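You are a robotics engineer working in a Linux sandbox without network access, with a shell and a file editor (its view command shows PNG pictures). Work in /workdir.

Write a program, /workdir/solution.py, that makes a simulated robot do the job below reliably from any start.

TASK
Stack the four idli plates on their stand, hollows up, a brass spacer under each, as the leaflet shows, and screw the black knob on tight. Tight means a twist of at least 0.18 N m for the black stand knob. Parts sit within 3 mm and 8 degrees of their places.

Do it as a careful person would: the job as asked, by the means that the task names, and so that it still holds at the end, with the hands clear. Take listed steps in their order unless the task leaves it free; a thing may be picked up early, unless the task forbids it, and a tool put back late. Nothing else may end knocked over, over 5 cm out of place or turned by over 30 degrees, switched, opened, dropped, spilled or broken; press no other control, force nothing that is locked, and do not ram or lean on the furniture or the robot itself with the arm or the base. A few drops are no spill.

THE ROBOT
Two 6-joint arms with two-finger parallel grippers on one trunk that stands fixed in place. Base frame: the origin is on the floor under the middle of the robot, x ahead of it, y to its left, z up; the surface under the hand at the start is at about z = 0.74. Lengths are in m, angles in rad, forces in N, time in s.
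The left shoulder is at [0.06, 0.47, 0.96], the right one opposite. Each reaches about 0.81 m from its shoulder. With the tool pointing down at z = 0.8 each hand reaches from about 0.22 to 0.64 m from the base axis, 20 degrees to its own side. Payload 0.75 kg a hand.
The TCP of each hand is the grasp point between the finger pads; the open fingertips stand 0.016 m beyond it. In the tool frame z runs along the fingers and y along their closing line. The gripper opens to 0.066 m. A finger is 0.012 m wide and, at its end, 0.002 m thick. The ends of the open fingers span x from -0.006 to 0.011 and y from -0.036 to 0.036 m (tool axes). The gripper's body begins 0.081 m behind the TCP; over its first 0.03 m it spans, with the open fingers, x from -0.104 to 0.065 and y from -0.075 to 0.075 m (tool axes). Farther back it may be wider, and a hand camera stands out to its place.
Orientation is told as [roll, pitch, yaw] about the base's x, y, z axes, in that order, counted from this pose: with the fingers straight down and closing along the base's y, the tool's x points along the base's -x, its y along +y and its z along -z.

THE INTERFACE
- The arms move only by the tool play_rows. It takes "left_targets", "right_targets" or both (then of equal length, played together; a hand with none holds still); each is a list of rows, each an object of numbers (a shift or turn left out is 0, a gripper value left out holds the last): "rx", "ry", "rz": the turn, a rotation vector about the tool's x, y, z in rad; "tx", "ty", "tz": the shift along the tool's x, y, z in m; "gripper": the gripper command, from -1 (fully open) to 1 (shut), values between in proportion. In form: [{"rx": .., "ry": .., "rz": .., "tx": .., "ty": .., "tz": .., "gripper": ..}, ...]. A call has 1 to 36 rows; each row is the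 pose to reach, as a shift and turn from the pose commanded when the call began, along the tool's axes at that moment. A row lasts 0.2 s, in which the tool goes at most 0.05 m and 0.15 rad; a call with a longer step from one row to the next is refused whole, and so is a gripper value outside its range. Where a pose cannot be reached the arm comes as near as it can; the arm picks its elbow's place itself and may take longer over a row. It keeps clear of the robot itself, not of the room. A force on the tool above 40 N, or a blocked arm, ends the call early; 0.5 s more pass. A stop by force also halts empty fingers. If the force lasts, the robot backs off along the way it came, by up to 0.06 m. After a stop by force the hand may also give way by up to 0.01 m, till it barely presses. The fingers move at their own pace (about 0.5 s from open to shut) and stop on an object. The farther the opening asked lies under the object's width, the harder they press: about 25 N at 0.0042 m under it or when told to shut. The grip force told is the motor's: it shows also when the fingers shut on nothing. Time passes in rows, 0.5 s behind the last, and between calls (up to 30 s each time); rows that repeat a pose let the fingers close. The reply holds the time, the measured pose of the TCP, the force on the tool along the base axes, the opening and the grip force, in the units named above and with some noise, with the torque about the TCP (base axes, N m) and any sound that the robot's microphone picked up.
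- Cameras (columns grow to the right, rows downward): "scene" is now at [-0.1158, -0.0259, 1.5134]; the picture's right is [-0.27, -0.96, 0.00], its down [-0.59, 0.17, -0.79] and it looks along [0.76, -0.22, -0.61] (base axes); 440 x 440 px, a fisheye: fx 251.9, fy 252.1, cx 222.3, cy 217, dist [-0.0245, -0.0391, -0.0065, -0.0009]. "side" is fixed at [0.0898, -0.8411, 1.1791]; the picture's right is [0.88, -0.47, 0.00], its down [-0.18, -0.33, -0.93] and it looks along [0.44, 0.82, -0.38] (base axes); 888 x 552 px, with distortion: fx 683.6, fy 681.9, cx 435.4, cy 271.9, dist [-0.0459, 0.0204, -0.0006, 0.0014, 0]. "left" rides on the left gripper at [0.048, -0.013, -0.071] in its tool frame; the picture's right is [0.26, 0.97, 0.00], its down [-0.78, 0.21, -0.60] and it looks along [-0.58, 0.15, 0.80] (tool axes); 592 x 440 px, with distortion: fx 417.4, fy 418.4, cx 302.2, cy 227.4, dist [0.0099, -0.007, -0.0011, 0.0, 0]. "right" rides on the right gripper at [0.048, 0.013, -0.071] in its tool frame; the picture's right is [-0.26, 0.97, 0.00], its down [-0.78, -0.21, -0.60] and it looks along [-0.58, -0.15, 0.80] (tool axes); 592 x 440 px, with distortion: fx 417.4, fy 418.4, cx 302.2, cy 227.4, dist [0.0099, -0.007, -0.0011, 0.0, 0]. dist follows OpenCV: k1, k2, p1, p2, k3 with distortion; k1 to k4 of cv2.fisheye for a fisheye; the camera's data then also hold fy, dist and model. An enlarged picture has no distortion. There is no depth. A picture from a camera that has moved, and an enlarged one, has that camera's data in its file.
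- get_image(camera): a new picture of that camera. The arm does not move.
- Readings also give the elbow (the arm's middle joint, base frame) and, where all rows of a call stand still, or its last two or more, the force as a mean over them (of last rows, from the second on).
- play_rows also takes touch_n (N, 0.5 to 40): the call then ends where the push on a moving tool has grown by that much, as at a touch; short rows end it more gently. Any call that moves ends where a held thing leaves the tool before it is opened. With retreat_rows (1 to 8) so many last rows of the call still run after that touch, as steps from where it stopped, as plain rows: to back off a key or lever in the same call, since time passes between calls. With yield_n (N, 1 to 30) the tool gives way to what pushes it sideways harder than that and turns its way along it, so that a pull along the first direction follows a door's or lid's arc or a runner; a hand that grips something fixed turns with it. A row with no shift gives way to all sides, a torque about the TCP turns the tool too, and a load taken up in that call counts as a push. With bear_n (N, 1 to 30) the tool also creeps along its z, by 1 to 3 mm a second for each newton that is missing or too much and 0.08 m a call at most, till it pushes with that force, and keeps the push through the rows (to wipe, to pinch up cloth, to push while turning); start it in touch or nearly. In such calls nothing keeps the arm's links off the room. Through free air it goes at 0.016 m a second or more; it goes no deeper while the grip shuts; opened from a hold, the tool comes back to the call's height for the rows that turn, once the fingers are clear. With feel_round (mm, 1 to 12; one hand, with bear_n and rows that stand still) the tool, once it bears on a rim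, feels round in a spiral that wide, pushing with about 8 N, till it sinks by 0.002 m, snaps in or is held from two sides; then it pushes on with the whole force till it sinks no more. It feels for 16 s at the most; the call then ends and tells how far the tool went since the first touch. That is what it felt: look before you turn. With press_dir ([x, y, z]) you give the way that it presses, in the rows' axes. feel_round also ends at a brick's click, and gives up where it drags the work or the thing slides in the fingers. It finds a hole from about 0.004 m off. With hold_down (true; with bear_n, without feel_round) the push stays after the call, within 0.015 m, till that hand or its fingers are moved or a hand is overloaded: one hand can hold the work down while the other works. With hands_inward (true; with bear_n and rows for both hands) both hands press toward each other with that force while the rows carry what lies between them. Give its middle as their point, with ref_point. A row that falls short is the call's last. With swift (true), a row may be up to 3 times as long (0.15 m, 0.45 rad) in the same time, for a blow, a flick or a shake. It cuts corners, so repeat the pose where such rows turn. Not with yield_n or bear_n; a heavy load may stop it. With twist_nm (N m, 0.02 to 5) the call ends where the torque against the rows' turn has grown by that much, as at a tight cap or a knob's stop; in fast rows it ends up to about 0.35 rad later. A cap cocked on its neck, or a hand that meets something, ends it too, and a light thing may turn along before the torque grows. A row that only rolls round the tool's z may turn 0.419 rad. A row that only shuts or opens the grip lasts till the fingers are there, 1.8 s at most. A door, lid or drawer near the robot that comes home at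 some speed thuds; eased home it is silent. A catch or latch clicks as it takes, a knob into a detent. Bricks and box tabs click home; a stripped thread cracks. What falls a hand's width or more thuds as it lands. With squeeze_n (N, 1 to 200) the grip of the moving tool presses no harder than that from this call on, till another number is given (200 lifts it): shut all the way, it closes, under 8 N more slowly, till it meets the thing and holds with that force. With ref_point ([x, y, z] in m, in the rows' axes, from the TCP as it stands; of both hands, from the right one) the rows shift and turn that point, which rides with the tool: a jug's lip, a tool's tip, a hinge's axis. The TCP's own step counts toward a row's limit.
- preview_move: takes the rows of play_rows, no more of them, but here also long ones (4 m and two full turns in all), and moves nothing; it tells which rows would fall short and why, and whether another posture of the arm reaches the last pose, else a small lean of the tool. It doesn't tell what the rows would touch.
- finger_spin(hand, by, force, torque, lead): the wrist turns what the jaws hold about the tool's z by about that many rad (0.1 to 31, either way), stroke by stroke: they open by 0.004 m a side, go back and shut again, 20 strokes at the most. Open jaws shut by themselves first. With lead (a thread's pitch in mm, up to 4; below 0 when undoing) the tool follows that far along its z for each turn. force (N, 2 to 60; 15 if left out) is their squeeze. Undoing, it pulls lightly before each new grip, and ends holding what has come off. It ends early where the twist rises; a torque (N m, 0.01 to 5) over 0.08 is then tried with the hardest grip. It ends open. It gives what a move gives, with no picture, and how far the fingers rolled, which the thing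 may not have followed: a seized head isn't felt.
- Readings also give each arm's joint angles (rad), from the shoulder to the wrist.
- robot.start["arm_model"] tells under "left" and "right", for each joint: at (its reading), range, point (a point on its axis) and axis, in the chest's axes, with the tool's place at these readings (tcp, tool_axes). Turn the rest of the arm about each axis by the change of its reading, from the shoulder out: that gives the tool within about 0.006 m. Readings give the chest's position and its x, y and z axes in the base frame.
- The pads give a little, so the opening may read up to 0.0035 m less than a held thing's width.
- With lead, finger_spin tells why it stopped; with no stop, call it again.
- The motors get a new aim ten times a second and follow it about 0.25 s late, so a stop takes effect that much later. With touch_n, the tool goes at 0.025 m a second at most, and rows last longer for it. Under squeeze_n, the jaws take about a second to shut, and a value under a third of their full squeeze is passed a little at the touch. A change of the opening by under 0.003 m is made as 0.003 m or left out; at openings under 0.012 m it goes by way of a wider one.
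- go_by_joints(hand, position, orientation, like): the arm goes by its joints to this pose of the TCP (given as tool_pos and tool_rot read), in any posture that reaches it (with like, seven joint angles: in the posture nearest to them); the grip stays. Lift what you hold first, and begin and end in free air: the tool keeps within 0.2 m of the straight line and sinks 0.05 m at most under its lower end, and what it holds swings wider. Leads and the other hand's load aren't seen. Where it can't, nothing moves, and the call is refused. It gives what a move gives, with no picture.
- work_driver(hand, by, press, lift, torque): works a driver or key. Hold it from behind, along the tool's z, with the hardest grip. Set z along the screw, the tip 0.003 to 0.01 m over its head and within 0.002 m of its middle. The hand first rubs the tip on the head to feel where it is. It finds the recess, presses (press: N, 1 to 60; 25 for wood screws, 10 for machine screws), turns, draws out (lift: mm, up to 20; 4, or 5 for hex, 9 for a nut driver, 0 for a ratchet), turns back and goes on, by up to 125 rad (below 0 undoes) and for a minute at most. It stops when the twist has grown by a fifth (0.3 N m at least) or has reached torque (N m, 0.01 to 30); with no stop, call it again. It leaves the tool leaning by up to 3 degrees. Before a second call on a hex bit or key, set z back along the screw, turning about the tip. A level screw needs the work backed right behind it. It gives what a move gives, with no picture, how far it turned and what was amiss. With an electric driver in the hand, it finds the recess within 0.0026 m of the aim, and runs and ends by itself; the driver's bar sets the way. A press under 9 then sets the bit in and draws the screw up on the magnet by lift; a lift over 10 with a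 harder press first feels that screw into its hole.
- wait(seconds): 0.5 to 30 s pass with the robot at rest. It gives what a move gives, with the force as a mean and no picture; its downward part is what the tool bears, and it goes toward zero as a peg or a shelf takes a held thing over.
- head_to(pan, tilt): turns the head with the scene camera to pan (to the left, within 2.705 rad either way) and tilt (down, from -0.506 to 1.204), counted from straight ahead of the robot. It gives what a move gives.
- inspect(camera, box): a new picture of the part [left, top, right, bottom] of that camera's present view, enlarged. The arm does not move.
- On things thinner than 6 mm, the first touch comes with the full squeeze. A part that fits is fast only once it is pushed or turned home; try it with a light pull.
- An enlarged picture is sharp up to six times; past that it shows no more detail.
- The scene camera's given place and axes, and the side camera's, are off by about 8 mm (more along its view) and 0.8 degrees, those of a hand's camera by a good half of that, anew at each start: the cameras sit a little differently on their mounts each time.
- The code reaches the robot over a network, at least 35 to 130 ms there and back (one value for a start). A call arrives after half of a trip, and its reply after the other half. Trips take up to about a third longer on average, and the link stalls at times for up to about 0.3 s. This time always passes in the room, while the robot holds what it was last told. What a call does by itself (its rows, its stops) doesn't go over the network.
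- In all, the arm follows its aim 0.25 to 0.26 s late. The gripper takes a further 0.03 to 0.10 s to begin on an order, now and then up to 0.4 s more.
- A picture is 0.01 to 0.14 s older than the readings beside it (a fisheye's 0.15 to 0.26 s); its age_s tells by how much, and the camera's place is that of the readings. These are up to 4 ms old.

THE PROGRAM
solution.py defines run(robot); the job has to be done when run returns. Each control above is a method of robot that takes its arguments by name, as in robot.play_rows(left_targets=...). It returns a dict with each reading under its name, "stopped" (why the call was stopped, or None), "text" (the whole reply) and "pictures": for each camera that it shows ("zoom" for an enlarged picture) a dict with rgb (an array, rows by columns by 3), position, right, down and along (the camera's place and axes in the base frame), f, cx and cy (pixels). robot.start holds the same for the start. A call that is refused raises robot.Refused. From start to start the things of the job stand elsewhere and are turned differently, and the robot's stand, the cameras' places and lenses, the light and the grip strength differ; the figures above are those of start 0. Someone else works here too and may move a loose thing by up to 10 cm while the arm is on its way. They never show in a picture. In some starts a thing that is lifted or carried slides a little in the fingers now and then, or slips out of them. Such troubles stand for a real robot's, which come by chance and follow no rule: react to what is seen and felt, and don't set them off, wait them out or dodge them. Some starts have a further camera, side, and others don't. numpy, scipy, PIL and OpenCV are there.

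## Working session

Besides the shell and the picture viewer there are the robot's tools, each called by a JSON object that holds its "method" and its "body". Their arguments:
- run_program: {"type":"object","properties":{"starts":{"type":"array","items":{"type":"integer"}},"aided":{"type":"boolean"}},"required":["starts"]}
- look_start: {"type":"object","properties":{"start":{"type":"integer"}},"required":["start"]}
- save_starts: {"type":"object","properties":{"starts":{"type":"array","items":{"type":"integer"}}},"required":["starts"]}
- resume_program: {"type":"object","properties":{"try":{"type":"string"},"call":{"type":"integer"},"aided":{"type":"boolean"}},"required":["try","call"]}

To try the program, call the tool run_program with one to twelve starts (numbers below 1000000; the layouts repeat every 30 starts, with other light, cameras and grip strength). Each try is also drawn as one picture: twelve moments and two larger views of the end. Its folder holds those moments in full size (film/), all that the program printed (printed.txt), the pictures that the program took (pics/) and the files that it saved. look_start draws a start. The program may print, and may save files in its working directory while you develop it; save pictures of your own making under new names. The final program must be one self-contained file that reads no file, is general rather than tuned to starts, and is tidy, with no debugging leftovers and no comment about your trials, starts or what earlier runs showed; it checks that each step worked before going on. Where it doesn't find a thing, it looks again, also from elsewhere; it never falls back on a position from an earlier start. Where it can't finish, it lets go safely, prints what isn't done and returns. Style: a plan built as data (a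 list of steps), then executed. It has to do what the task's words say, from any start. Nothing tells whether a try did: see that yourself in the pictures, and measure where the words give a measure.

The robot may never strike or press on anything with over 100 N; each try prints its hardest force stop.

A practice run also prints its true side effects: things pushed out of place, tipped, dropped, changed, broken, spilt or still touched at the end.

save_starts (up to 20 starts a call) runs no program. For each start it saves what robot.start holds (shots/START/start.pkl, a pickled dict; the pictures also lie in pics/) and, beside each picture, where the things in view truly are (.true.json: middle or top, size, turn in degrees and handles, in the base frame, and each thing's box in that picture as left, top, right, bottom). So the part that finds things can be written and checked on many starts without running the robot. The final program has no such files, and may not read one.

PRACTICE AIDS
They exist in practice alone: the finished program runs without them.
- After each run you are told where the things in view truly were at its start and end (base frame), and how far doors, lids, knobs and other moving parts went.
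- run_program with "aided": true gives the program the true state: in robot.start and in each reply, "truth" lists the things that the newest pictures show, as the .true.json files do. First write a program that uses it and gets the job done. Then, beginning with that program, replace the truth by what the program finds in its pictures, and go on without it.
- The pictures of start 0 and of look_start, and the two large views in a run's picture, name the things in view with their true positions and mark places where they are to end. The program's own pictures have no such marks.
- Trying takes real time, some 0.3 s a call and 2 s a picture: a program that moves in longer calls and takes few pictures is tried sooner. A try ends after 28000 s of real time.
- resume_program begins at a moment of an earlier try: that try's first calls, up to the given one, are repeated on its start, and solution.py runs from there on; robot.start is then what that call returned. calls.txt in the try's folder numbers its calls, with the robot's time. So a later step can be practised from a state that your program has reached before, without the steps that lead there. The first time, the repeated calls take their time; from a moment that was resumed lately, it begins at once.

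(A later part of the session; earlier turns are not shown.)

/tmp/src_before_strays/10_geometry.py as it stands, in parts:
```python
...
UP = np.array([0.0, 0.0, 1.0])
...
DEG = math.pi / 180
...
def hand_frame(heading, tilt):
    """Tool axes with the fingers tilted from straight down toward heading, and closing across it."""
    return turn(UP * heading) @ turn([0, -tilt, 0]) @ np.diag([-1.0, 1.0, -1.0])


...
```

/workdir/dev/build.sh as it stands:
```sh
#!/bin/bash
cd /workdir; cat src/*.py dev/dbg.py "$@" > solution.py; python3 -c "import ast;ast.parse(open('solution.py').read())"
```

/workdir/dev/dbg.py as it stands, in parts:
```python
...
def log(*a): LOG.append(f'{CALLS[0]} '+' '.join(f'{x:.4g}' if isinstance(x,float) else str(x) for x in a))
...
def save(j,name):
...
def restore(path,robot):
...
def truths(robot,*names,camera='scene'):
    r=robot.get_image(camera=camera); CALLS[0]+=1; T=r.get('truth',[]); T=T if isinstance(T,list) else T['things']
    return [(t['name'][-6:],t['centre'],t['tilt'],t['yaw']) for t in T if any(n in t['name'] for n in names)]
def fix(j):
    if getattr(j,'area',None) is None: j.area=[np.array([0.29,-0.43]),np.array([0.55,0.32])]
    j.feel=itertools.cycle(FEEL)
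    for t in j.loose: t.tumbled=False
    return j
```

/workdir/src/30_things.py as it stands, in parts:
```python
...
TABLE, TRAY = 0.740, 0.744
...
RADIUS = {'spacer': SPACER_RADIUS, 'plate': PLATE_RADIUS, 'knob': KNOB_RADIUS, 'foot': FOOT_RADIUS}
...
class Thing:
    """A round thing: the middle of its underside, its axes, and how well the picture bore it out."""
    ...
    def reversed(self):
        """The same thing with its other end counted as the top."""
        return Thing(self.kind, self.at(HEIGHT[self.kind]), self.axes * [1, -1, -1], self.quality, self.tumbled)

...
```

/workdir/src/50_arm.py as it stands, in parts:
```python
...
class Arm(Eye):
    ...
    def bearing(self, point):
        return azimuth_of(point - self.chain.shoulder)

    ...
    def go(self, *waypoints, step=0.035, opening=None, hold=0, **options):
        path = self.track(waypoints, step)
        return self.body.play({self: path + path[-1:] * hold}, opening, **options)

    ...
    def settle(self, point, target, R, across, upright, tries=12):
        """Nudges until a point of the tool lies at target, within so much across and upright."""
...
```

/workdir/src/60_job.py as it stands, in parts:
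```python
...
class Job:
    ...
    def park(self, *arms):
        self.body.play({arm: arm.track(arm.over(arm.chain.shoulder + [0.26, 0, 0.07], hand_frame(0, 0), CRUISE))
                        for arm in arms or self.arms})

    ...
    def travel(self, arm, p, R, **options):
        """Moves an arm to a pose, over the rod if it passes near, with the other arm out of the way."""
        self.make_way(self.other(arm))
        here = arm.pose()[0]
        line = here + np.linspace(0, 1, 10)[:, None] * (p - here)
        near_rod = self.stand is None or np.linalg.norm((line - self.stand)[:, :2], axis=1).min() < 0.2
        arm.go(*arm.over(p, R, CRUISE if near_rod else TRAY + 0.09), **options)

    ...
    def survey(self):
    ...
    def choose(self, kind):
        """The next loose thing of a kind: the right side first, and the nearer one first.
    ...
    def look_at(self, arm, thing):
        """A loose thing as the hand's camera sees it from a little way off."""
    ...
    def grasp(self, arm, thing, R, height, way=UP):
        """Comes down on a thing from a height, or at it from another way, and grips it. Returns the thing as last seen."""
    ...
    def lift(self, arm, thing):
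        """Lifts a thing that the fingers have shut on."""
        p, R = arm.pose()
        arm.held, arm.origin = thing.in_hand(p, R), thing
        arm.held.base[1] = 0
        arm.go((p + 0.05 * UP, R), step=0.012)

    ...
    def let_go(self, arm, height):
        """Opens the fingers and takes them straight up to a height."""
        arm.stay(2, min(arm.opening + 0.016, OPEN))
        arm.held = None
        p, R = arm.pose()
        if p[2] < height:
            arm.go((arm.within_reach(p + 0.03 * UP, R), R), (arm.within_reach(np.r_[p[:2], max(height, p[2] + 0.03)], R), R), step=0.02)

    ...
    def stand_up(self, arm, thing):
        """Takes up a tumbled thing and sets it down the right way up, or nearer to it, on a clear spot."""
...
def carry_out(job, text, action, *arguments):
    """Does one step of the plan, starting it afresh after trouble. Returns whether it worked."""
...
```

```bash
cd /workdir && cat src/30_things.py src/40_survey.py
```

```text
# ---------------------------------------------------------------- the things and how to find them

TABLE, TRAY = 0.740, 0.744
FOOT_RADIUS, FOOT_RIM, BOSS_TOP = 0.068, 0.0035, 0.016
ROD_RADIUS, ROD_TOP = 0.003, 0.180
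TIP_RADIUS, CHAMFER, THREAD, PITCH = 0.002, 0.002, 0.0121, 0.001
BORE_RADIUS = 0.0036
SPACER_RADIUS, SPACER_HEIGHT = 0.009, 0.015
PLATE_RADIUS, HUB_RADIUS, HUB_HEIGHT = 0.080, 0.010, 0.023
PLATE_FACE = 0.0123                     # the face with the vents, above the hub's lower end
VENT_GROUP = np.array([[0.054, 0, 0], [0.062, 0, 0], [0.069, 0.005, 0], [0.069, -0.005, 0]])
VENTS = np.vstack([VENT_GROUP @ turn(UP * k * THIRD).T for k in range(3)])
KNOB_RADIUS, KNOB_HEIGHT, STEM_RADIUS, STEM_HEIGHT = 0.0159, 0.029, 0.009, 0.0157
KNOB_CROWN = (0.0155, 0.0272)            # radius and height of the rounded edge as it shows from above
KNOB_HEAD = [(KNOB_RADIUS, STEM_HEIGHT), (KNOB_RADIUS, 0.026), (0.015, 0.0281), (0.0129, KNOB_HEIGHT)]
KNOB_STEM = [(STEM_RADIUS, 0), (STEM_RADIUS, STEM_HEIGHT)]
RADIUS = {'spacer': SPACER_RADIUS, 'plate': PLATE_RADIUS, 'knob': KNOB_RADIUS, 'foot': FOOT_RADIUS}
HEIGHT = {'spacer': SPACER_HEIGHT, 'plate': HUB_HEIGHT, 'knob': KNOB_HEIGHT}
MIDDLE = {'plate': PLATE_FACE, 'spacer': SPACER_HEIGHT, 'knob': 0.022, 'foot': 0.002}     # the height of what is seen
FINGER_END = 0.016


class Thing:
    """A round thing: the middle of its underside, its axes, and how well the picture bore it out."""

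    def __init__(self, kind, base, axes=LEVEL, quality=1.0, tumbled=False):
        self.kind, self.base, self.axes = kind, np.array(base, float), axes
        self.quality, self.tumbled = quality, tumbled

    @property
    def axis(self):
        return self.axes[:, 2]

    @property
    def yaw(self):
        return azimuth_of(self.axes[:, 0])

    def at(self, height):
        return self.base + height * self.axis

    @property
    def centre(self):
        return self.at(HEIGHT[self.kind] / 2)

    def reversed(self):
        """The same thing with its other end counted as the top."""
        return Thing(self.kind, self.at(HEIGHT[self.kind]), self.axes * [1, -1, -1], self.quality, self.tumbled)

    def in_hand(self, p, R):
        """The thing in the axes of a tool with this pose."""
        return Thing(self.kind, R.T @ (self.base - p), R.T @ self.axes)


def in_fingers(points, opening):
    """Which points, given in tool axes, lie inside a finger."""
    x, y, back = points[..., 0], np.abs(points[..., 1]) - opening / 2, FINGER_END - points[..., 2]
    return ((back > -0.0005) & (back < 0.1) & (y > 0.0003) & (y < 0.003 + 0.43 * back)
            & (x > -0.002 - 0.3 * back) & (x < 0.009 + 0.21 * back))


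def finger_edges(opening):
    """The fingers' outline as the hand's own camera sees it, in tool axes."""
    edges = []
    for s in (1, -1):
        y = opening / 2
        edges += [line_edges([-0.00225, s * (y + 0.00017), 0.014], [-0.01585, s * (y + 0.00393), -0.024], [0, -s, 0], 20),
                  line_edges([0.00666, s * y, FINGER_END], [-0.00003, s * y, FINGER_END], [0, -s, 0], 8),
                  line_edges([0.00857, s * (y + 0.00296), 0.014], [0.01389, s * (y + 0.01415), -0.012], [1, 0, 1], 20)]
    return np.vstack(edges)


def find_mount(view, opening):
    """How the camera sits off its nominal place on the hand (shift and turn), from the fingers in
    a view whose camera is given in tool axes. Returns None if they were not made out."""
    edges = finger_edges(opening)
    shifts = grid([0.014, 0.014, 0.016], 0.001)
    start = np.r_[-shifts[shift_scores(view, view.grey, edges[::2], shifts, 4.0, 0.4).argmax()], 0, 0, 0]

    def model(x):
        R = turn(x[3:])
        return np.hstack([(edges[:, :3] - view.pos - x[:3]) @ R + view.pos, edges[:, 3:6] @ R, edges[:, 6:] @ R])

    x, _, hits = fit_outline(view, view.grey, model, start, np.zeros(6), [0.006] * 3 + [0.006] * 3, (10, 5, 3, 2), 0.2)
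    return x if share(hits) > 0.65 else None


def vent_groups(z, power):
    """Groups of four spots (complex positions) in the vents' pattern: spots, plate's centre, direction."""
    groups = []
    for i, j in zip(*np.nonzero(np.abs(np.abs(z[:, None] - z) - 0.008) < 0.002)):
        miss = [np.abs(z - z[j] - (z[j] - z[i]) * (7 + 5j * s) / 8) for s in (1, -1)]
        if max(m.min() for m in miss) < 0.0017:
            spots = [i, j, miss[0].argmin(), miss[1].argmin()]
            way = (z[spots[2]] + z[spots[3]]) / 2 - z[i]
            groups.append((spots, z[j] - 0.062 * way / abs(way), np.angle(way)))
    return sorted(groups, key=lambda group: -power[group[0]].min())[:16]


def find_plate(view, near, reach=0.04, axis=UP):
    """The plate nearest to a guessed place, from the vent holes; its x axis points at a group of them."""
    res, half = 0.0004, PLATE_RADIUS + reach
    axes = frame_of(axis)
    middle = near + PLATE_FACE * axis
    xy, power = dark_spots(*view.flattened(middle, half, res, axes), 0.0012 / res, 0.015)
    xy = xy * res - half
    uv = view.project(middle + xy @ axes[:, :2].T)
    groups = vent_groups(xy[:, 0] + 1j * xy[:, 1], power)
    scale = view.pixels_per_metre(middle)

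    def axes_of(x):
        return leaning(*x[3:5]) @ turn(UP * x[5])

    def vents(x):
        return view.project(VENTS @ axes_of(x).T + x[:3])

    found = []
    for spots, centre, yaw in groups:
        pairs = dict(enumerate(spots))
        for others, other_centre, other_yaw in groups:
            k = int(round((other_yaw - yaw) / THIRD)) % 3
            if 4 * k not in pairs and abs(other_centre - centre) < 0.035 and abs(wrap(other_yaw - yaw, THIRD)) < 0.35:
                pairs.update({4 * k + n: spot for n, spot in enumerate(others)})
        x = prior = np.r_[middle + axes[:, :2] @ [centre.real, centre.imag], turn_of(axes)[:2], yaw]
        for gate in (0.003, 0.0012, 0.0006, 0.0006):
            holes, seen = list(pairs), uv[list(pairs.values())]
            x, _, _ = robust_fit(lambda x: (vents(x)[holes] - seen).ravel() / 0.12, x, prior,
                                 [0.03] * 3 + [0.06, 0.06, 0.5], 4)
            D = np.linalg.norm(vents(x)[:, None] - uv, axis=2)
            pairs = {n: D[n].argmin() for n in range(len(VENTS)) if D[n].min() < max(gate * scale, 1.0)}
            if len(pairs) < 4:
                break
        plate = Thing('plate', x[:3] - PLATE_FACE * axes_of(x)[:, 2], axes_of(x), len(pairs))
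        if len(pairs) >= 6 and np.linalg.norm(plate.base - near) < reach + 0.02:
            found.append(plate)
            if len(pairs) >= 8:
                break
    return max(found, key=lambda plate: plate.quality, default=None)


def spacer_edges(view, base, axes):
    return np.vstack([arc_edges(base, axes, SPACER_RADIUS, SPACER_HEIGHT, 48),
                      arc_edges(base, axes, BORE_RADIUS, SPACER_HEIGHT, 24),
                      wall_edges(view, base, axes, SPACER_RADIUS, 0.001, SPACER_HEIGHT - 0.001, 5),
                      near_edges(view, base, axes, SPACER_RADIUS, 0, 10)])


def knob_edges(view, base, axes):
    first, last = facing(view, base, axes, KNOB_RADIUS)
    return np.vstack([far_edges(view, base, axes, *KNOB_CROWN, 40),
                      arc_edges(base, axes, KNOB_RADIUS, STEM_HEIGHT, 12, first + 0.1, first + 0.9),
                      arc_edges(base, axes, KNOB_RADIUS, STEM_HEIGHT, 12, last - 0.9, last - 0.1)])


def foot_edges(view, base, axes):
    return np.vstack([far_edges(view, base, axes, FOOT_RADIUS - 0.0003, FOOT_RIM, 50),
                      near_edges(view, base, axes, FOOT_RADIUS - 0.0014, FOOT_RIM + 0.0005, 20),
                      near_edges(view, base, axes, FOOT_RADIUS, 0, 20),
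                      wall_edges(view, base, axes, ROD_RADIUS, BOSS_TOP + 0.004, 0.05, 8)])


def hub_edges(view, base, axes):
    return np.vstack([arc_edges(base, axes, HUB_RADIUS, HUB_HEIGHT, 48), arc_edges(base, axes, BORE_RADIUS, HUB_HEIGHT, 24)])


def find_outline(view, kind, near, reach, axes=LEVEL, lean=0.003):
    """The spacer, knob, foot or plate's hub within reach (along x, y and z) of a guessed place."""
    edges, image, size, least = {'spacer': (spacer_edges, view.tones, SPACER_RADIUS, 0.04),
                                 'plate': (hub_edges, view.tones, HUB_RADIUS, 0.02),
                                 'knob': (knob_edges, view.grey, KNOB_RADIUS, 0.06),
                                 'foot': (foot_edges, view.tones, FOOT_RADIUS, 0.03)}[kind]
    scale = view.pixels_per_metre(near)
    step = max(size / 16, max(reach) / 50, np.prod(reach) ** (1 / 3) / 12)
    blur = max(1.0, 0.7 * step * scale)
    shifts = grid(reach, step)
    start = near + shifts[shift_scores(view, image, edges(view, near, axes)[::2], shifts, blur, 4 * least).argmax()]
    x, cov, hits = fit_outline(view, image, lambda x: edges(view, x[:3], leaning(*x[3:]) @ axes), np.r_[start, 0, 0],
                               np.r_[near, 0, 0], np.r_[np.maximum(reach, 2e-4), lean, lean],
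                               (2 * blur + 2, blur + 2, 3, 2), least)
    return Thing(kind, x[:3], leaning(*x[3:]) @ axes, share(hits))


def tumbled_edges(view, thing):
    """The outline of a spacer, plate or knob whichever way it lies."""
    if thing.kind == 'knob':
        parts = [hull_edges(view, np.vstack([arc_edges(thing.base, thing.axes, r, z, 24)[:, :3] for r, z in part]), n)
                 for part, n in ((KNOB_HEAD, 40), (KNOB_STEM, 26))]
        rings = [np.float32(view.project(part[:, :3])) for part in parts]
        return np.array([edge for part, ring, other in zip(parts, rings, rings[::-1]) for edge, uv in zip(part, ring)
                         if cv2.pointPolygonTest(other, uv, False) < 0])
    rim = arc_edges(thing.base, thing.axes, PLATE_RADIUS, PLATE_FACE, 30)
    if (view.pos - thing.centre) @ thing.axis < 0:
        thing = thing.reversed()
    if thing.kind == 'spacer':
        return spacer_edges(view, thing.base, thing.axes)[::2]
    return np.vstack([hub_edges(view, thing.base, thing.axes)[::2], rim])


def find_tumbled(views, kind, middle, reach, axis, lean):
    """The thing whose middle is within reach (along x, y and z) of a guessed place, and whose axis is
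    within so much lean of a guessed one, from one view or more."""
    def best(middle, axis, shifts, blur):
        thing = Thing(kind, middle - HEIGHT[kind] / 2 * axis, frame_of(axis))
        scores = np.array([shift_scores(view, view.grey if kind == 'knob' else view.tones, tumbled_edges(view, thing), shifts,
                                        max(1.0, blur * view.pixels_per_metre(middle)), 0.12) for view in views])
        n = scores.sum(0).argmax()
        return (scores[:, n] + scores.max(1)).mean() / 2, middle + shifts[n], axis

    def round_about(axis, lean, apart):
        return [frame_of(axis) @ turn(UP * a) @ leaning(b, 0) @ UP for b in np.arange(0, lean + 1e-6, apart)
                for a in np.linspace(0, 2 * math.pi, max(1, round(2 * math.pi * math.sin(b) / apart)), endpoint=False)]

    step, apart = 0.002, (6 if kind == 'plate' else 20) * DEG
    found = [best(middle, way, grid(reach, step), 0.6 * step) for way in round_about(axis, lean, apart)]
    for count in (5, 2, 1):
        step, apart = step / 2, apart / 2
        shifts = grid(np.minimum(reach, 3 * step), step)
        found = [max((best(middle, way, shifts, 0.6 * step) for way in round_about(axis, apart, apart)), key=lambda f: f[0])
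                 for _, middle, axis in sorted(found, key=lambda f: -f[0])[:count]]
    quality, middle, axis = found[0]
    return Thing(kind, middle - HEIGHT[kind] / 2 * axis, frame_of(axis), quality, True)


def thread_scores(view, tip, ways, shifts):
    """How much more the picture is striped like a thread on the rod than beside it, after each shift in a plane."""
    res, half = 0.0001, np.abs(shifts).max() + 0.018
    grey = np.log(view.flattened(tip, half, res, ways.T)[0].mean(2) + 40)
    wave = np.exp(2j * math.pi * res / PITCH * np.arange(len(grey)))[:, None] * (grey - cv2.GaussianBlur(grey, (0, 0), 5))
    stripes = np.float32(np.hypot(*(cv2.GaussianBlur(part, (0, 0), 2, sigmaY=10) for part in (wave.real, wave.imag))))
    stripes /= stripes + 0.01

    def mean_at(columns, heights):
        points = [[x * ROD_RADIUS, z - drop * math.sqrt(max(1 - x * x, 0))] for x in columns for z in heights]
        return sample(stripes, (shifts[:, None] + points + half) / res).mean(1)

    drop = ROD_RADIUS * (view.pos - tip)[2] / np.linalg.norm(flat(view.pos - tip))
    columns, heights = (-0.85, -0.6, -0.2, 0.2, 0.6, 0.85), np.linspace(-0.01, -0.003, 5)
    return (mean_at(columns, heights) - 0.6 * mean_at((-1.4, -1.15, 1.15, 1.4), heights)
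            - 0.4 * mean_at(columns, (0.001, 0.003, 0.005)))


def rod_scores(view, tip, bare, shifts, step):
    """How well the picture shows the rod, with a length of it bare, after each shift of its tip."""
    ways = np.array([unit(np.cross(UP, tip - view.pos)), UP])
    edges = [wall_edges(view, tip, LEVEL, ROD_RADIUS, -bare, -CHAMFER, 20), far_edges(view, tip, LEVEL, TIP_RADIUS, 0, 20),
             near_edges(view, tip, LEVEL, ROD_RADIUS, -THREAD, 8)]
    edges += [line_edges(tip + TIP_RADIUS * side, tip + ROD_RADIUS * side - CHAMFER * UP, side, 4) for side in (ways[0], -ways[0])]
    rays, ahead = tip + shifts - view.pos, np.cross(*ways)
    on_plane = (view.pos + rays * ((tip - view.pos) @ ahead / (rays @ ahead))[:, None] - tip) @ ways.T
    plane = grid([*np.abs(on_plane).max(0), 0], step)[:, :2]
    blur = max(1.0, 0.00018 * view.pixels_per_metre(tip))
    scores = shift_scores(view, view.tones, np.vstack(edges), plane @ ways, blur, 0.04) + thread_scores(view, tip, ways, plane)
    return sample(np.float32(scores).reshape(len(set(plane[:, 0])), -1).T, (on_plane - plane[0]) / step)


def find_rod(views, tip, bare, reach):
    """The rod's tip within reach (along x, y and z) of a guessed place, from one view or more."""
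    for reach, step in ((reach, 0.00025), ([0.0012] * 3, 0.0001)):
        shifts = grid(reach, step)
        scores = np.array([rod_scores(view, tip, bare, shifts, step) for view in views])
        best = scores.sum(0).argmax()
        tip = tip + shifts[best]
    return Thing('rod', tip, quality=scores[:, best].min())


def find_held_plate(view, hub):
    """The plate whose hub has been found, with the turn and lean that the visible vents show."""
    res, half = 0.0004, PLATE_RADIUS
    xy, _ = dark_spots(*view.flattened(hub.at(PLATE_FACE), half, res, hub.axes), 0.0012 / res, 0.015)
    uv = view.project(hub.at(PLATE_FACE) + (xy * res - half) @ hub.axes[:, :2].T)
    top, arms = hub.at(HUB_HEIGHT), (VENTS + (PLATE_FACE - HUB_HEIGHT) * UP) @ hub.axes.T
    gate = 0.0008 * view.pixels_per_metre(top)

    def misses(x):
        return view.project(top + arms @ turn(x).T)[:, None] - uv

    if len(uv) == 0:
        return None
    turns = [hub.axes @ [a, b, c] for a in (-0.015, 0, 0.015) for b in (-0.015, 0, 0.015) for c in np.arange(-0.3, 0.3, 0.008)]
    x = max(turns, key=lambda x: np.maximum(1.5 * gate - np.linalg.norm(misses(x), axis=2).min(1), 0).sum())
    for _ in range(2):
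        D = np.linalg.norm(misses(x), axis=2)
        holes = np.nonzero(D.min(1) < 1.5 * gate)[0]
        x, _, r = robust_fit(lambda x: misses(x)[holes, D.argmin(1)[holes]].ravel() / 0.4, x, hub.axis * (x @ hub.axis),
                             [0.008, 0.008, 0.008], 3)
    axes = turn(x) @ hub.axes
    plate = Thing('plate', top - HUB_HEIGHT * axes[:, 2], axes, len(holes))
    return plate if len(holes) >= 3 and np.abs(r).max() < 4 else None


# ---------------------------------------------------------------- surveying the table

NEAR, FAR, WIDE = 0.16, 0.82, 0.76       # the part of the table that is surveyed
CELL = 0.00125


def mosaic(views):
    """Pictures from one place, joined into one whose pixels are equal squares of the table top."""
    eye = views[0].pos
    x, y = np.meshgrid(np.arange(FAR, NEAR, -CELL), np.arange(WIDE, -WIDE, -CELL), indexing='ij')
    points = np.stack([x, y, np.full_like(x, TABLE)], -1)
    total, weights = np.zeros(points.shape), np.full(x.shape, 1e-6)
    for view in views:
        uv = view.project(points)
        weight = np.clip(np.minimum(uv, [view.w - 1, view.h - 1] - uv).min(2), 0, 20) * view.f[0] ** 4 * 1e-11
        total += weight[..., None] * sample(view.rgb, uv)
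        weights += weight
    top = View(dict(rgb=total / weights[..., None], position=eye, right=[0, -1, 0], down=[-1, 0, 0], along=-UP,
                    f=(eye[2] - TABLE) / CELL, cx=(WIDE - eye[1]) / CELL, cy=(FAR - eye[0]) / CELL))
    top.points, top.seen = points, weights > 1e-3
    return top


def ring_mean(image, inner, outer):
    n = int(outer / CELL) + 1
    r = CELL * np.hypot(*np.mgrid[-n:n + 1, -n:n + 1])
    kernel = np.float32((r >= inner) & (r <= outer))
    return cv2.filter2D(image, -1, kernel / kernel.sum())


def best_places(points, scores, least, apart, count):
    places = []
    while len(places) < count and scores.max() > least:
        places.append(points[scores.argmax()])
        scores = np.where(np.linalg.norm(points - places[-1], axis=1) < apart, least, scores)
    return places


def likely_places(top, kind, floor, upright=True):
    """Where things of a kind may stand, the likeliest first."""
    if kind in ('plate', 'foot'):
        radius, rim = (PLATE_RADIUS, PLATE_FACE + 0.002) if kind == 'plate' else (FOOT_RADIUS, FOOT_RIM)
        middle = np.array([(NEAR + FAR) / 2, 0, floor])
        shifts = grid([(FAR - NEAR) / 2, WIDE, 0], 0.005)
        scores = shift_scores(top, top.tones, arc_edges(middle, LEVEL, radius, rim, 36), shifts, 2.5, 0.1)
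        return best_places(middle + shifts, scores, 0.2, 0.05, 6)
    if kind == 'spacer':
        red, green, blue = np.moveaxis(top.tones, 2, 0)
        yellow = np.minimum(green - blue, 0.25 + 2 * (red - green)) - 1.5 * np.maximum(red - green - 0.3, 0)
        scores = ring_mean(yellow, 0.005 * upright, 0.008) - ring_mean(yellow, 0.012, 0.016)
        if upright:
            scores = np.minimum(scores, ring_mean(top.grey, 0.005, 0.008) - ring_mean(top.grey, 0, 0.0025))
        height, least = SPACER_HEIGHT, 0.08
    else:
        brightest = top.tones.max(2)
        dark = np.clip((np.median(brightest[top.seen]) - 0.45 - brightest) / 0.2, 0, 1)
        scores = ring_mean(dark, 0, 0.015) - 2 * ring_mean(dark, 0.027, 0.035)
        height, least = KNOB_HEIGHT - 0.009, 0.3
    points = top.points.reshape(-1, 3)
    points = top.pos + (points - top.pos) * (top.pos[2] - floor - height) / (top.pos[2] - TABLE) - height * UP
    return best_places(points, scores.ravel(), least, 0.017 if kind == 'spacer' else 0.04, 6)


def free_room(top, foot, height):
    """For each pixel of the table, how far the bare table top reaches round it. What the stand hides,
    with plates up to this height, counts as bare."""
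    tones = cv2.GaussianBlur(top.tones, (0, 0), 1.0)
    distance = np.linalg.norm(top.points[..., :2] - foot[:2], axis=2)
    change = tones - np.median(tones[(distance > 0.085) & (distance < 0.11) & (top.points[..., 0] < foot[0] + 0.03)], 0)
    light = change.mean(2)
    bare = np.uint8((np.abs(change - light[..., None]).max(2) < 0.12) & (np.abs(light) < 0.4))
    bare[distance < FOOT_RADIUS + 0.006] = 1
    for length, width in ((ROD_TOP, 0.02), (height, 0.2 * (height > 0.04))):
        ends = top.project(np.array([foot, foot + length * UP])).round().astype(int).tolist()
        cv2.line(bare, *map(tuple, ends), 1, 1 + int(width / CELL))
    bare = cv2.morphologyEx(bare, cv2.MORPH_CLOSE, np.ones((3, 3), np.uint8))
    return room_in(bare)


def clear_room(top):
    """For each pixel of the table, how far it is from any edge; a tray's floor counts as clear, too."""
    tones = cv2.GaussianBlur(top.tones, (0, 0), 1.5)
    slope = np.hypot(*np.gradient(tones, axis=(0, 1))).max(2)
    return room_in(np.uint8((slope < 0.035) & top.seen))


def room_in(mask):
    return CELL * cv2.distanceTransform(np.pad(mask, 1), cv2.DIST_L2, cv2.DIST_MASK_PRECISE)[1:-1, 1:-1]


class Eye:
    """What any camera can do with its method look()."""

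    def table(self):
        return mosaic([self.look()])

    def find(self, kind, near, reach):
        """A thing that stands near a guessed place, or None. It is given the guess's height."""
        view = self.look(ball(near, max(RADIUS[kind], KNOB_RADIUS) + reach + 0.01))
        if kind == 'plate':
            thing = find_plate(view, near, reach)
        else:
            thing = find_outline(view, kind, near, [reach, reach, 0.01 if kind == 'foot' else 0], lean=0.01)
            thing = thing if thing.quality > 0.6 else None
        if thing is not None:
            middle = thing.at(MIDDLE[kind]) - view.pos
            thing.seen_height, thing.eye, thing.ray = thing.base[2], view.pos, view.R.T @ unit(middle)
            thing.base = view.pos + middle * (near[2] + MIDDLE[kind] - view.pos[2]) / middle[2] - MIDDLE[kind] * UP
        return thing

    def gather(self, top, kind, floor):
        """The things of a kind in a view of the table, each borne out by an enlarged picture."""
        things = []
        for place in likely_places(top, kind, floor):
            thing = self.find(kind, place, 0.012)
            if thing is not None and all(np.linalg.norm(thing.base - other.base) > 0.015 for other in things):
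                things.append(thing)
                yield thing
```

```bash
cd /workdir && head -5 runs/023_start5/calls.txt; sed -n 360,380p runs/023_start5/calls.txt; tail -3 runs/023_start5/calls.txt; wc -l runs/023_start5/calls.txt runs/018_start5/calls.txt; ls runs | tr '\n' ' '; head -3 runs/018_start5/calls.txt
```

```text
1 2.9 s play_rows
2 4.1 s head_to
3 4.1 s get_image
4 4.2 s get_image
5 4.3 s inspect
360 386.4 s play_rows
361 387.2 s play_rows
362 388.5 s play_rows
363 389.9 s play_rows
364 390.0 s inspect
365 390.2 s get_image
366 396.1 s play_rows
367 397.0 s play_rows
368 400.8 s play_rows
369 401.6 s play_rows
370 402.5 s play_rows
371 403.6 s head_to
372 403.6 s get_image
373 403.7 s get_image
374 403.8 s inspect
375 403.9 s inspect
376 403.9 s inspect
377 404.5 s inspect
378 404.7 s inspect
379 404.8 s inspect
380 404.9 s inspect
404 413.2 s get_image
405 413.6 s inspect
406 413.7 s get_image
  406 runs/023_start5/calls.txt
  628 runs/018_start5/calls.txt
 1034 total
002_start0 003_start0 004_start0 005_start0 006_start0 006_start2 006_start4 007_start0 008_start1 008_start3 008_start5 008_start6 008_start7 008_start8 009_start0 010_start0 011_start0 012_start0 013_start0 014_start0 015_start0 016_start1 016_start2 016_start6 017_start3 017_start4 017_start5 017_start6 017_start7 017_start8 018_start3 018_start4 018_start5 018_start7 018_start8 018_start9 019_start7 020_start5 021_start5 022_start10 022_start11 022_start12 022_start13 022_start14 022_start15 023_start5 1 2.9 s play_rows
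2 4.1 s head_to
3 4.1 s get_image
```

```bash
cd /workdir && for r in 020 021; do echo $r; sed -n 364,374p runs/${r}_start5/calls.txt; wc -l runs/${r}_start5/calls.txt; cut -c1-250 runs/${r}_start5/log.txt | head -8; ls runs/${r}_start5; done
```

```text
020
364 390.0 s inspect
365 390.2 s get_image
366 390.4 s get_image
366 runs/020_start5/calls.txt
344 Traceback (most recent call last):
  File "solution.py", line 1637, in run
    try: f(robot)
         ~^^^^^^^
  File "solution.py", line 1675, in run
    log(tr(robot,arm))
        ~~^^^^^^^^^^^
  File "solution.py", line 1671, in tr
calls.txt
film
film.png
log.txt
pics
printed.txt
rec.pkl
solution.py
021
364 390.0 s inspect
365 390.2 s get_image
366 390.4 s get_image
367 391.6 s play_rows
368 391.7 s get_image
369 392.9 s play_rows
370 393.0 s get_image
371 394.2 s play_rows
372 394.2 s get_image
373 395.4 s play_rows
374 395.5 s get_image
384 runs/021_start5/calls.txt
344 (array([ 6.3, -0.7, 20.5]), 1, 25.0, array([568.9, 311.5, 808.3]), 0.0182)
344 27
345 0 (array([ 6.1, -0.3, 20.6]), 1, 25.0, array([570.5, 310.2, 877.2]), 0.0182)
346 3 (array([ 5.8, -0.1, 19.6]), 1, 25.0, array([568.9, 311.8, 944.2]), 0.0182)
347 6 (array([ 6.6,  0. , 20.3]), 1, 21.0, array([556.3, 285. , 994.1]), 0.0182)
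348 9 (array([ 6.6,  0.1, 20. ]), 1, 11.0, array([526.5, 228.3, 989. ]), 0.0182)
349 12 (array([ 7. , -0.2, 19.9]), 1, 0.0, array([491.9, 164.9, 992. ]), 0.0182)
350 15 (array([ 6.5, -0.2, 19.6]), 1, -11.0, array([459.2,  98.4, 990.5]), 0.0182)
calls.txt
film
film.png
log.txt
pics
printed.txt
rec.pkl
solution.py
```

```bash
cd /workdir && cat > dev/s1.py <<'EOF'
@guarded
def run(robot):
    j=fix(restore('/workdir/runs/018_start5/state_0344_14.pkl',robot)); CALLS[0]=406
    arm=j.arms[0]
    j.survey()
    seen=j.look_at(arm,Thing('plate',[0.2934,0.4867,0.742]))
    try:
        j.stand_up(arm,seen.reversed())
    except Trouble as e: log('TROUBLE',e,traceback.format_exc())
    log(truths(robot,'plate'))
    save(j,'flipped')
EOF
dev/build.sh dev/s1.py; sed -n 1,222p src/20_camera.py | grep -n "^def \|^class \|    def "
```

```text
3:class View:
6:    def __init__(self, picture):
20:    def project(self, points):
37:    def pixels_per_metre(self, point):
40:    def inside(self, uv, margin=2):
44:    def shows(self, points):
55:    def flattened(self, centre, half, res, axes=LEVEL):
63:    def box_round(self, points):
72:def sample(image, uv):
79:def ball(centre, radius):
87:def line_edges(a, b, outward, n):
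93:def arc_edges(centre, axes, r, z, n, first=0.0, last=2 * math.pi):
100:def facing(view, centre, axes, r):
107:def near_edges(view, centre, axes, r, z, n):
111:def far_edges(view, centre, axes, r, z, n):
116:def wall_edges(view, centre, axes, r, low, high, n):
122:def hull_edges(view, corners, n):
131:def outline(view, edges):
140:def edge_steps(image, uv, normal, reach, smooth):
157:def shift_scores(view, image, edges, shifts, blur, enough):
175:def grid(reach, step):
180:def fit_outline(view, image, model, start, prior, spread, reaches, least, smooth=1.0):
199:def share(hits):
204:def dark_spots(image, seen, sigma, least):
217:    def between(a, b):
```

{"method": "resume_program", "body": {"try": "023_start5", "call": 406, "aided": true}}

```text
start 5: the program ran to its end; ended at 469 s after 43 calls; force stops 0; side effects: none; picture: runs/024_start5/film.png
truly, at the start (base frame, m): idli stand foot middle [0.498, -0.015, 0.83], turned 161.0 degrees; brass spacer middle [0.295, 0.178, 0.751], turned -88.0 degrees; idli plate middle [0.328, 0.316, 0.755], turned -88.0 degrees; brass spacer middle [0.285, -0.228, 0.751], turned -91.0 degrees; idli plate middle [0.322, -0.366, 0.755], turned -66.0 degrees; brass spacer middle [0.355, 0.18, 0.751], turned -88.0 degrees; idli plate middle [0.577, 0.31, 0.756], turned 20.0 degrees; brass spacer middle [0.345, -0.229, 0.751], turned -91.0 degrees; idli plate middle [0.497, -0.296, 0.755], turned -16.0 degrees; black stand knob middle [0.463, -0.423, 0.758], turned -91.0 degrees; orange drying tray middle [0.409, -0.325, 0.746], turned -91.0 degrees; green drying tray middle [0.416, 0.278, 0.746], turned -88.0 degrees; idli stand leaflet middle [0.731, -0.027, 0.873], turned -93.0 degrees
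truly, at the end (base frame, m): idli stand foot middle [0.38, -0.049, 0.83], turned 162.0 degrees; idli plate middle [0.381, -0.05, 0.858], turned 136.0 degrees; idli plate middle [0.38, -0.05, 0.782], turned 16.0 degrees; brass spacer middle [0.38, -0.05, 0.877], turned -62.0 degrees; idli plate middle [0.369, -0.342, 0.755], turned -1.0 degrees; idli plate middle [0.381, -0.049, 0.82], turned -43.0 degrees; black stand knob middle [0.463, -0.423, 0.758], turned -91.0 degrees; orange drying tray middle [0.409, -0.325, 0.746], turned -91.0 degrees; green drying tray middle [0.416, 0.276, 0.746], turned -87.0 degrees; yellow napkin middle [0.611, -0.61, 0.746], its own corners [[0.536, -0.608, 0.741], [0.434, -0.704, 0.742], [0.621, -0.548, 0.742], [0.805, -0.543, 0.749]], 54% lying open
```

```bash
cd /workdir && cat runs/024_start5/log.txt | cut -c1-400; ls runs/024_start5
```

```text
416 survey [382.4 -48.5 740. ] [('plate', array([291.7, 483.3]), 12), ('knob', array([ 466.4, -421.7]), 0.98)]
418 look plate [-0.2 -0.6 -0.3] [0.9  1.48] 12
418 across 0.3792 [-24.17 -23.06] 4.86
420 close [-0.2  0.1 -0.7] 0.9167 1.73
428 settle [0.6 0.  0.5]
429 width 0.0182
430 spot [ 370. -340.  740.] 0.11171951 0.136 0 -25 0
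433 offered [-0.7 -0.8  2.4] 0.8333 [ 0.55  0.76  0.97  1.13  1.01 -1.43] [ 0.39  0.61  1.2   1.2   1.14 -1.6 ]
435 close [ 0.5 -0.8 -0.1] 0.7639 90.01
438 settle [0.3 0.3 0.2]
439 width 0.0182
449 [(' plate', [0.381, -0.05, 0.858], 0, 136.0), (' plate', [0.38, -0.05, 0.782], 0, 16.0), (' plate', [0.369, -0.342, 0.755], 180, -1.0), (' plate', [0.381, -0.049, 0.82], 0, -43.0)]
calls.txt
film
film.png
log.txt
pics
printed.txt
rec.pkl
solution.py
state_0449_flipped.pkl
```

View /workdir/runs/024_start5/film.png

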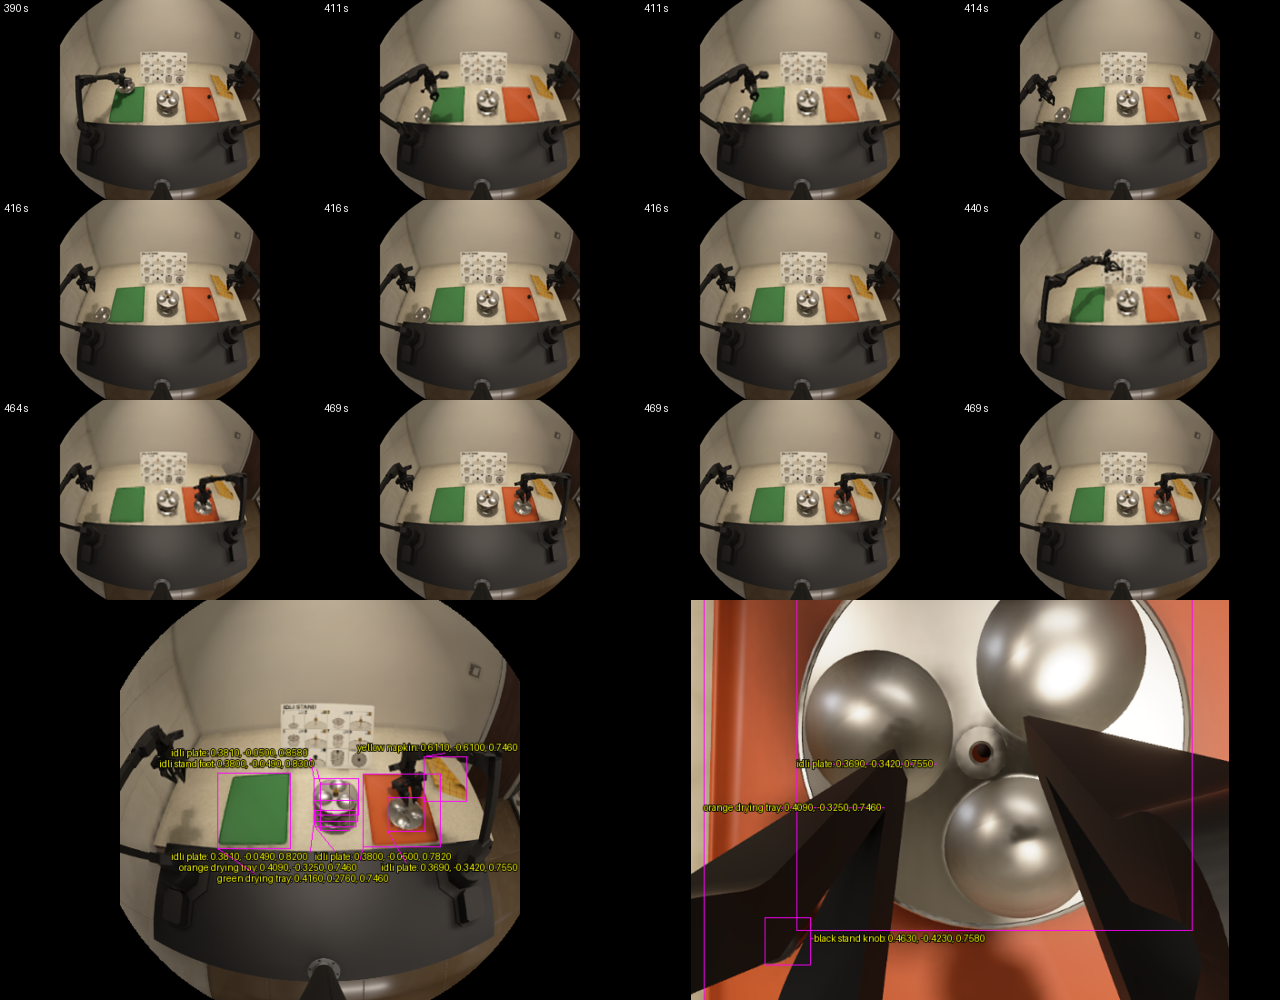

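```bash
cd /workdir && cat > dev/s1.py <<'EOF'
@guarded
def run(robot):
    j=fix(restore('/workdir/runs/024_start5/state_0449_flipped.pkl',robot)); CALLS[0]=449
    j.survey()
    log(carry_out(j,'plate',Job.stack,'plate'))
    log(carry_out(j,'stagger',Job.stagger))
    log(truths(robot,'plate'))
    save(j,'eight')
EOF
dev/build.sh dev/s1.py; wc -l runs/024_start5/calls.txt
```

```text
449 runs/024_start5/calls.txt
```

{"method": "resume_program", "body": {"try": "024_start5", "call": 449, "aided": true}}

```text
start 5: the program ran to its end; ended at 598 s after 127 calls; force stops 0; side effects: none; picture: runs/025_start5/film.png
truly, at the start (base frame, m): idli stand foot middle [0.498, -0.015, 0.83], turned 161.0 degrees; brass spacer middle [0.295, 0.178, 0.751], turned -88.0 degrees; idli plate middle [0.328, 0.316, 0.755], turned -88.0 degrees; brass spacer middle [0.285, -0.228, 0.751], turned -91.0 degrees; idli plate middle [0.322, -0.366, 0.755], turned -66.0 degrees; brass spacer middle [0.355, 0.18, 0.751], turned -88.0 degrees; idli plate middle [0.577, 0.31, 0.756], turned 20.0 degrees; brass spacer middle [0.345, -0.229, 0.751], turned -91.0 degrees; idli plate middle [0.497, -0.296, 0.755], turned -16.0 degrees; black stand knob middle [0.463, -0.423, 0.758], turned -91.0 degrees; orange drying tray middle [0.409, -0.325, 0.746], turned -91.0 degrees; green drying tray middle [0.416, 0.278, 0.746], turned -88.0 degrees; idli stand leaflet middle [0.731, -0.027, 0.873], turned -93.0 degrees
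truly, at the end (base frame, m): idli stand foot middle [0.38, -0.049, 0.83], turned 162.0 degrees; idli plate middle [0.381, -0.05, 0.858], turned 136.0 degrees; idli plate middle [0.38, -0.05, 0.782], turned 16.0 degrees; brass spacer middle [0.38, -0.05, 0.877], turned -62.0 degrees; idli plate middle [0.38, -0.049, 0.896], turned 76.0 degrees; idli plate middle [0.381, -0.049, 0.82], turned -43.0 degrees; black stand knob middle [0.463, -0.423, 0.758], turned -91.0 degrees; orange drying tray middle [0.409, -0.325, 0.746], turned -91.0 degrees; green drying tray middle [0.416, 0.276, 0.746], turned -87.0 degrees; yellow napkin middle [0.611, -0.61, 0.746], its own corners [[0.536, -0.608, 0.741], [0.434, -0.704, 0.742], [0.621, -0.548, 0.742], [0.805, -0.543, 0.749]], 54% lying open
```

```bash
cd /workdir && grep -v "press\|lower" runs/025_start5/log.txt | cut -c1-300; ls runs/025_start5 | grep state; wc -l runs/025_start5/calls.txt
```

```text
464 survey [382.4 -48.5 740. ] [('knob', array([ 466.5, -421.7]), 0.97)]
469 strays plate [(array([ 369.3, -341.6,  755.5]), 0.62), (array([376. , -41.8, 755.5]), 0.24), (array([ 685.6, -135.4,  755.5]), 0.25), (array([ 292.5, -372.4,  755.5]), 0.2), (array([ 307.2, -266.5,  755.5]), 0.2)]
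473 looked over [ 368.5 -341.9  755.7] 180 -180 0.58172065
473 across 0.3776 [-24.17 -24.17] -2.55
475 close [0.7 0.6 0.5] 0.9444 0.01
477 settle [ 0.5 -0.2 -0.1]
478 width 0.0182
479 spot [410. 300. 740.] 0.11002841 0.17 0 -25 0
482 offered [ 0.6 -2.5 -2.4] 0.8611 [ 0.52  0.76  0.93  1.16  1.06 -1.43] [ 0.42  0.62  1.21  1.16  1.11 -1.57]
484 close [-0.2  0.2 -0.2] 0.9028 90
488 settle [0.4 0.6 0.7]
489 width 0.0182
508 survey [382.4 -48.5 740. ] [('plate', array([409.5, 300.7]), 12), ('knob', array([ 466.5, -421.7]), 0.98)]
510 top plate [ 0.9 -1.  -1.4] [-0.18 -0.16] -0.4 12
511 top spacer [ 0.3 -0.4 -0.5] 0.8152
515 rod [381.9 -49.5] [-1.4  0.  -1.6] 0.76886886
517 look plate [ 0.2  0.4 -0.1] [-0.1 -0.2] 12
517 grip 3.966 24.79 -110
519 close [-0.1 -0.1 -0.3] 0.9861 0.18
521 settle [-0.9  0.2 -0.3]
522 width 0.0194
524 held [0.4 0.1 0.1] [-0.13 -0.15  0.  ] 1 0.0194
525   vents [0.3 0.  0.1] [-0.11 -0.11  0.02] 4
527 still 0.5626 0.5626 [0. 2.]
528 held [ 0. -0.  0.] [-0.    0.12 -0.  ] 1 0.0194
529   vents [0. 0. 0.] [ 0.05  0.06 -0.04] 4
542 hover [0.2 0.4 0.1]
550 still 0.5593 0.5593 [0. 2.]
551 held [-0.  0.  0.] [-0.01 -0.06  0.  ] 0.9697 0.0194
552   vents [-0.  0.  0.] [-0.02 -0.04 -0.04] 4
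561 hover [-0.4  0.3  1. ]
570 through 1.1123673
575 top plate [ 0.4 -0.2 -1. ] [-0.19 -0.07] 59.37 12
575 True
575 stagger -0.63
575 True
576 [(' plate', [0.381, -0.05, 0.858], 0, 136.0), (' plate', [0.38, -0.05, 0.782], 0, 16.0), (' plate', [0.38, -0.049, 0.896], 0, 76.0), (' plate', [0.381, -0.049, 0.82], 0, -43.0)]
state_0576_eight.pkl
576 runs/025_start5/calls.txt
```

```bash
cd /workdir && cat >> dev/dbg.py <<'EOF'
def topple(j,arm,thing,place,aside=0.0,t0=-36,t1=47,drop=0.003,floor=TRAY):
    """practice only: takes an upright thing and lays it down on its side"""
    seen=j.look_at(arm,thing)
    R=hand_frame(arm.bearing(seen.base),t0*DEG)
    j.lift(arm,j.grasp(arm,seen,R,TRAY+0.07))
    S=hand_frame(arm.bearing(place)+aside,t1*DEG)
    c=arm.held.centre; p=np.r_[place[:2],floor+RADIUS[thing.kind]+drop]-S@c
    j.travel(arm,p+0.04*UP,S); arm.go((p,S),step=0.005); arm.settle(c,p+S@c,S,0.002,0.002,4)
    j.let_go(arm,TRAY+0.09); j.park()
EOF
cat > dev/s1.py <<'EOF'
@guarded
def run(robot):
    j=fix(restore('/workdir/runs/025_start5/state_0576_eight.pkl',robot))
    j.survey()
    arm=j.arms[1]
    topple(j,arm,j.loose[0],np.array([0.42,-0.3,TRAY]),0.5)
    log('MESS',truths(robot,'knob')); save(j,'lying')
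    j.survey()
    try: log('chosen',j.choose('knob').base)
    except Trouble as e: log('TROUBLE',e,traceback.format_exc())
    log(truths(robot,'knob'))
    save(j,'up')
EOF
dev/build.sh dev/s1.py
```

```text
(no output)
```

{"method": "resume_program", "body": {"try": "025_start5", "call": 576, "aided": true}}

```text
start 5: the program ran to its end; ended at 672 s after 72 calls; force stops 0; side effects: none; picture: runs/026_start5/film.png
truly, at the start (base frame, m): idli stand foot middle [0.498, -0.015, 0.83], turned 161.0 degrees; brass spacer middle [0.295, 0.178, 0.751], turned -88.0 degrees; idli plate middle [0.328, 0.316, 0.755], turned -88.0 degrees; brass spacer middle [0.285, -0.228, 0.751], turned -91.0 degrees; idli plate middle [0.322, -0.366, 0.755], turned -66.0 degrees; brass spacer middle [0.355, 0.18, 0.751], turned -88.0 degrees; idli plate middle [0.577, 0.31, 0.756], turned 20.0 degrees; brass spacer middle [0.345, -0.229, 0.751], turned -91.0 degrees; idli plate middle [0.497, -0.296, 0.755], turned -16.0 degrees; black stand knob middle [0.463, -0.423, 0.758], turned -91.0 degrees; orange drying tray middle [0.409, -0.325, 0.746], turned -91.0 degrees; green drying tray middle [0.416, 0.278, 0.746], turned -88.0 degrees; idli stand leaflet middle [0.731, -0.027, 0.873], turned -93.0 degrees
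truly, at the end (base frame, m): idli stand foot middle [0.381, -0.05, 0.83], turned 162.0 degrees; idli plate middle [0.382, -0.051, 0.858], turned 136.0 degrees; idli plate middle [0.381, -0.051, 0.782], turned 16.0 degrees; brass spacer middle [0.381, -0.051, 0.877], turned -62.0 degrees; idli plate middle [0.381, -0.05, 0.896], turned 71.0 degrees; idli plate middle [0.381, -0.05, 0.82], turned -44.0 degrees; black stand knob middle [0.474, -0.261, 0.758], turned 66.0 degrees; orange drying tray middle [0.412, -0.323, 0.746], turned -91.0 degrees; green drying tray middle [0.416, 0.276, 0.746], turned -87.0 degrees; yellow napkin middle [0.611, -0.61, 0.746], its own corners [[0.536, -0.608, 0.741], [0.434, -0.704, 0.742], [0.621, -0.548, 0.742], [0.805, -0.543, 0.749]], 54% lying open
```

```bash
cd /workdir && cat > dev/last.sh <<'EOF'
#!/bin/bash
cd /workdir; n=${1:-$(ls runs | tail -1 | cut -c1-3)}
for d in runs/${n}_*; do echo "## $d $(ls $d | grep state | tail -3 | tr '\n' ' ')"; grep -v "  press\|  lower" $d/log.txt | grep -E "${2:-.}" | sed 's/array//g' | cut -c1-${3:-260}; done
EOF
chmod +x dev/last.sh; dev/last.sh
```

```text
## runs/026_start5 state_0599_lying.pkl state_0648_up.pkl 
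585 survey [382.7 -48.9 740. ] [('knob', ([ 466.4, -421.7]), 0.98)]
587 look knob [-0.4  0.8  0.8] [-0.   -0.02] 0.9219
589 close [0.9 0.7 1.4] 0.75 0.33
591 settle [-0.2  0.  -0.1]
592 width 0.03
599 MESS [('d knob', [0.416, -0.302, 0.76], 96, -35.0)]
613 survey [382.7 -48.9 740. ] []
619 strays knob [(([ 411.2, -298.6,  758.5]), 0.53), (([688.3,  30.5, 758.5]), 0.35), (([580.6, 691.6, 758.5]), 0.37), (([ 584.6, -707.4,  758.5]), 0.37), (([ 662.2, -734.2,  758.5]), 0.36), (([ 506.6, -680. ,  758.5]), 0.34)]
623 looked over [ 418.4 -300.3  761. ] 96.84 -124.7 0.57755965
623 across 3.743 [ 45.   -51.84] 28.93
626 close [ 1.6 -1.8 -4.4] 0.4698 82.4
630 settle [ 0.7 -0.3  0.3]
631 width 0.0296
632 spot [ 480. -260.  740.] 0.047252644 0.06463 2.4 -37.43 0
647 survey [382.7 -48.9 740. ] [('knob', ([ 477.1, -259.2]), 0.95)]
647 chosen [ 0.4771 -0.2592  0.744 ]
648 [('d knob', [0.474, -0.261, 0.758], 0, 66.0)]
```

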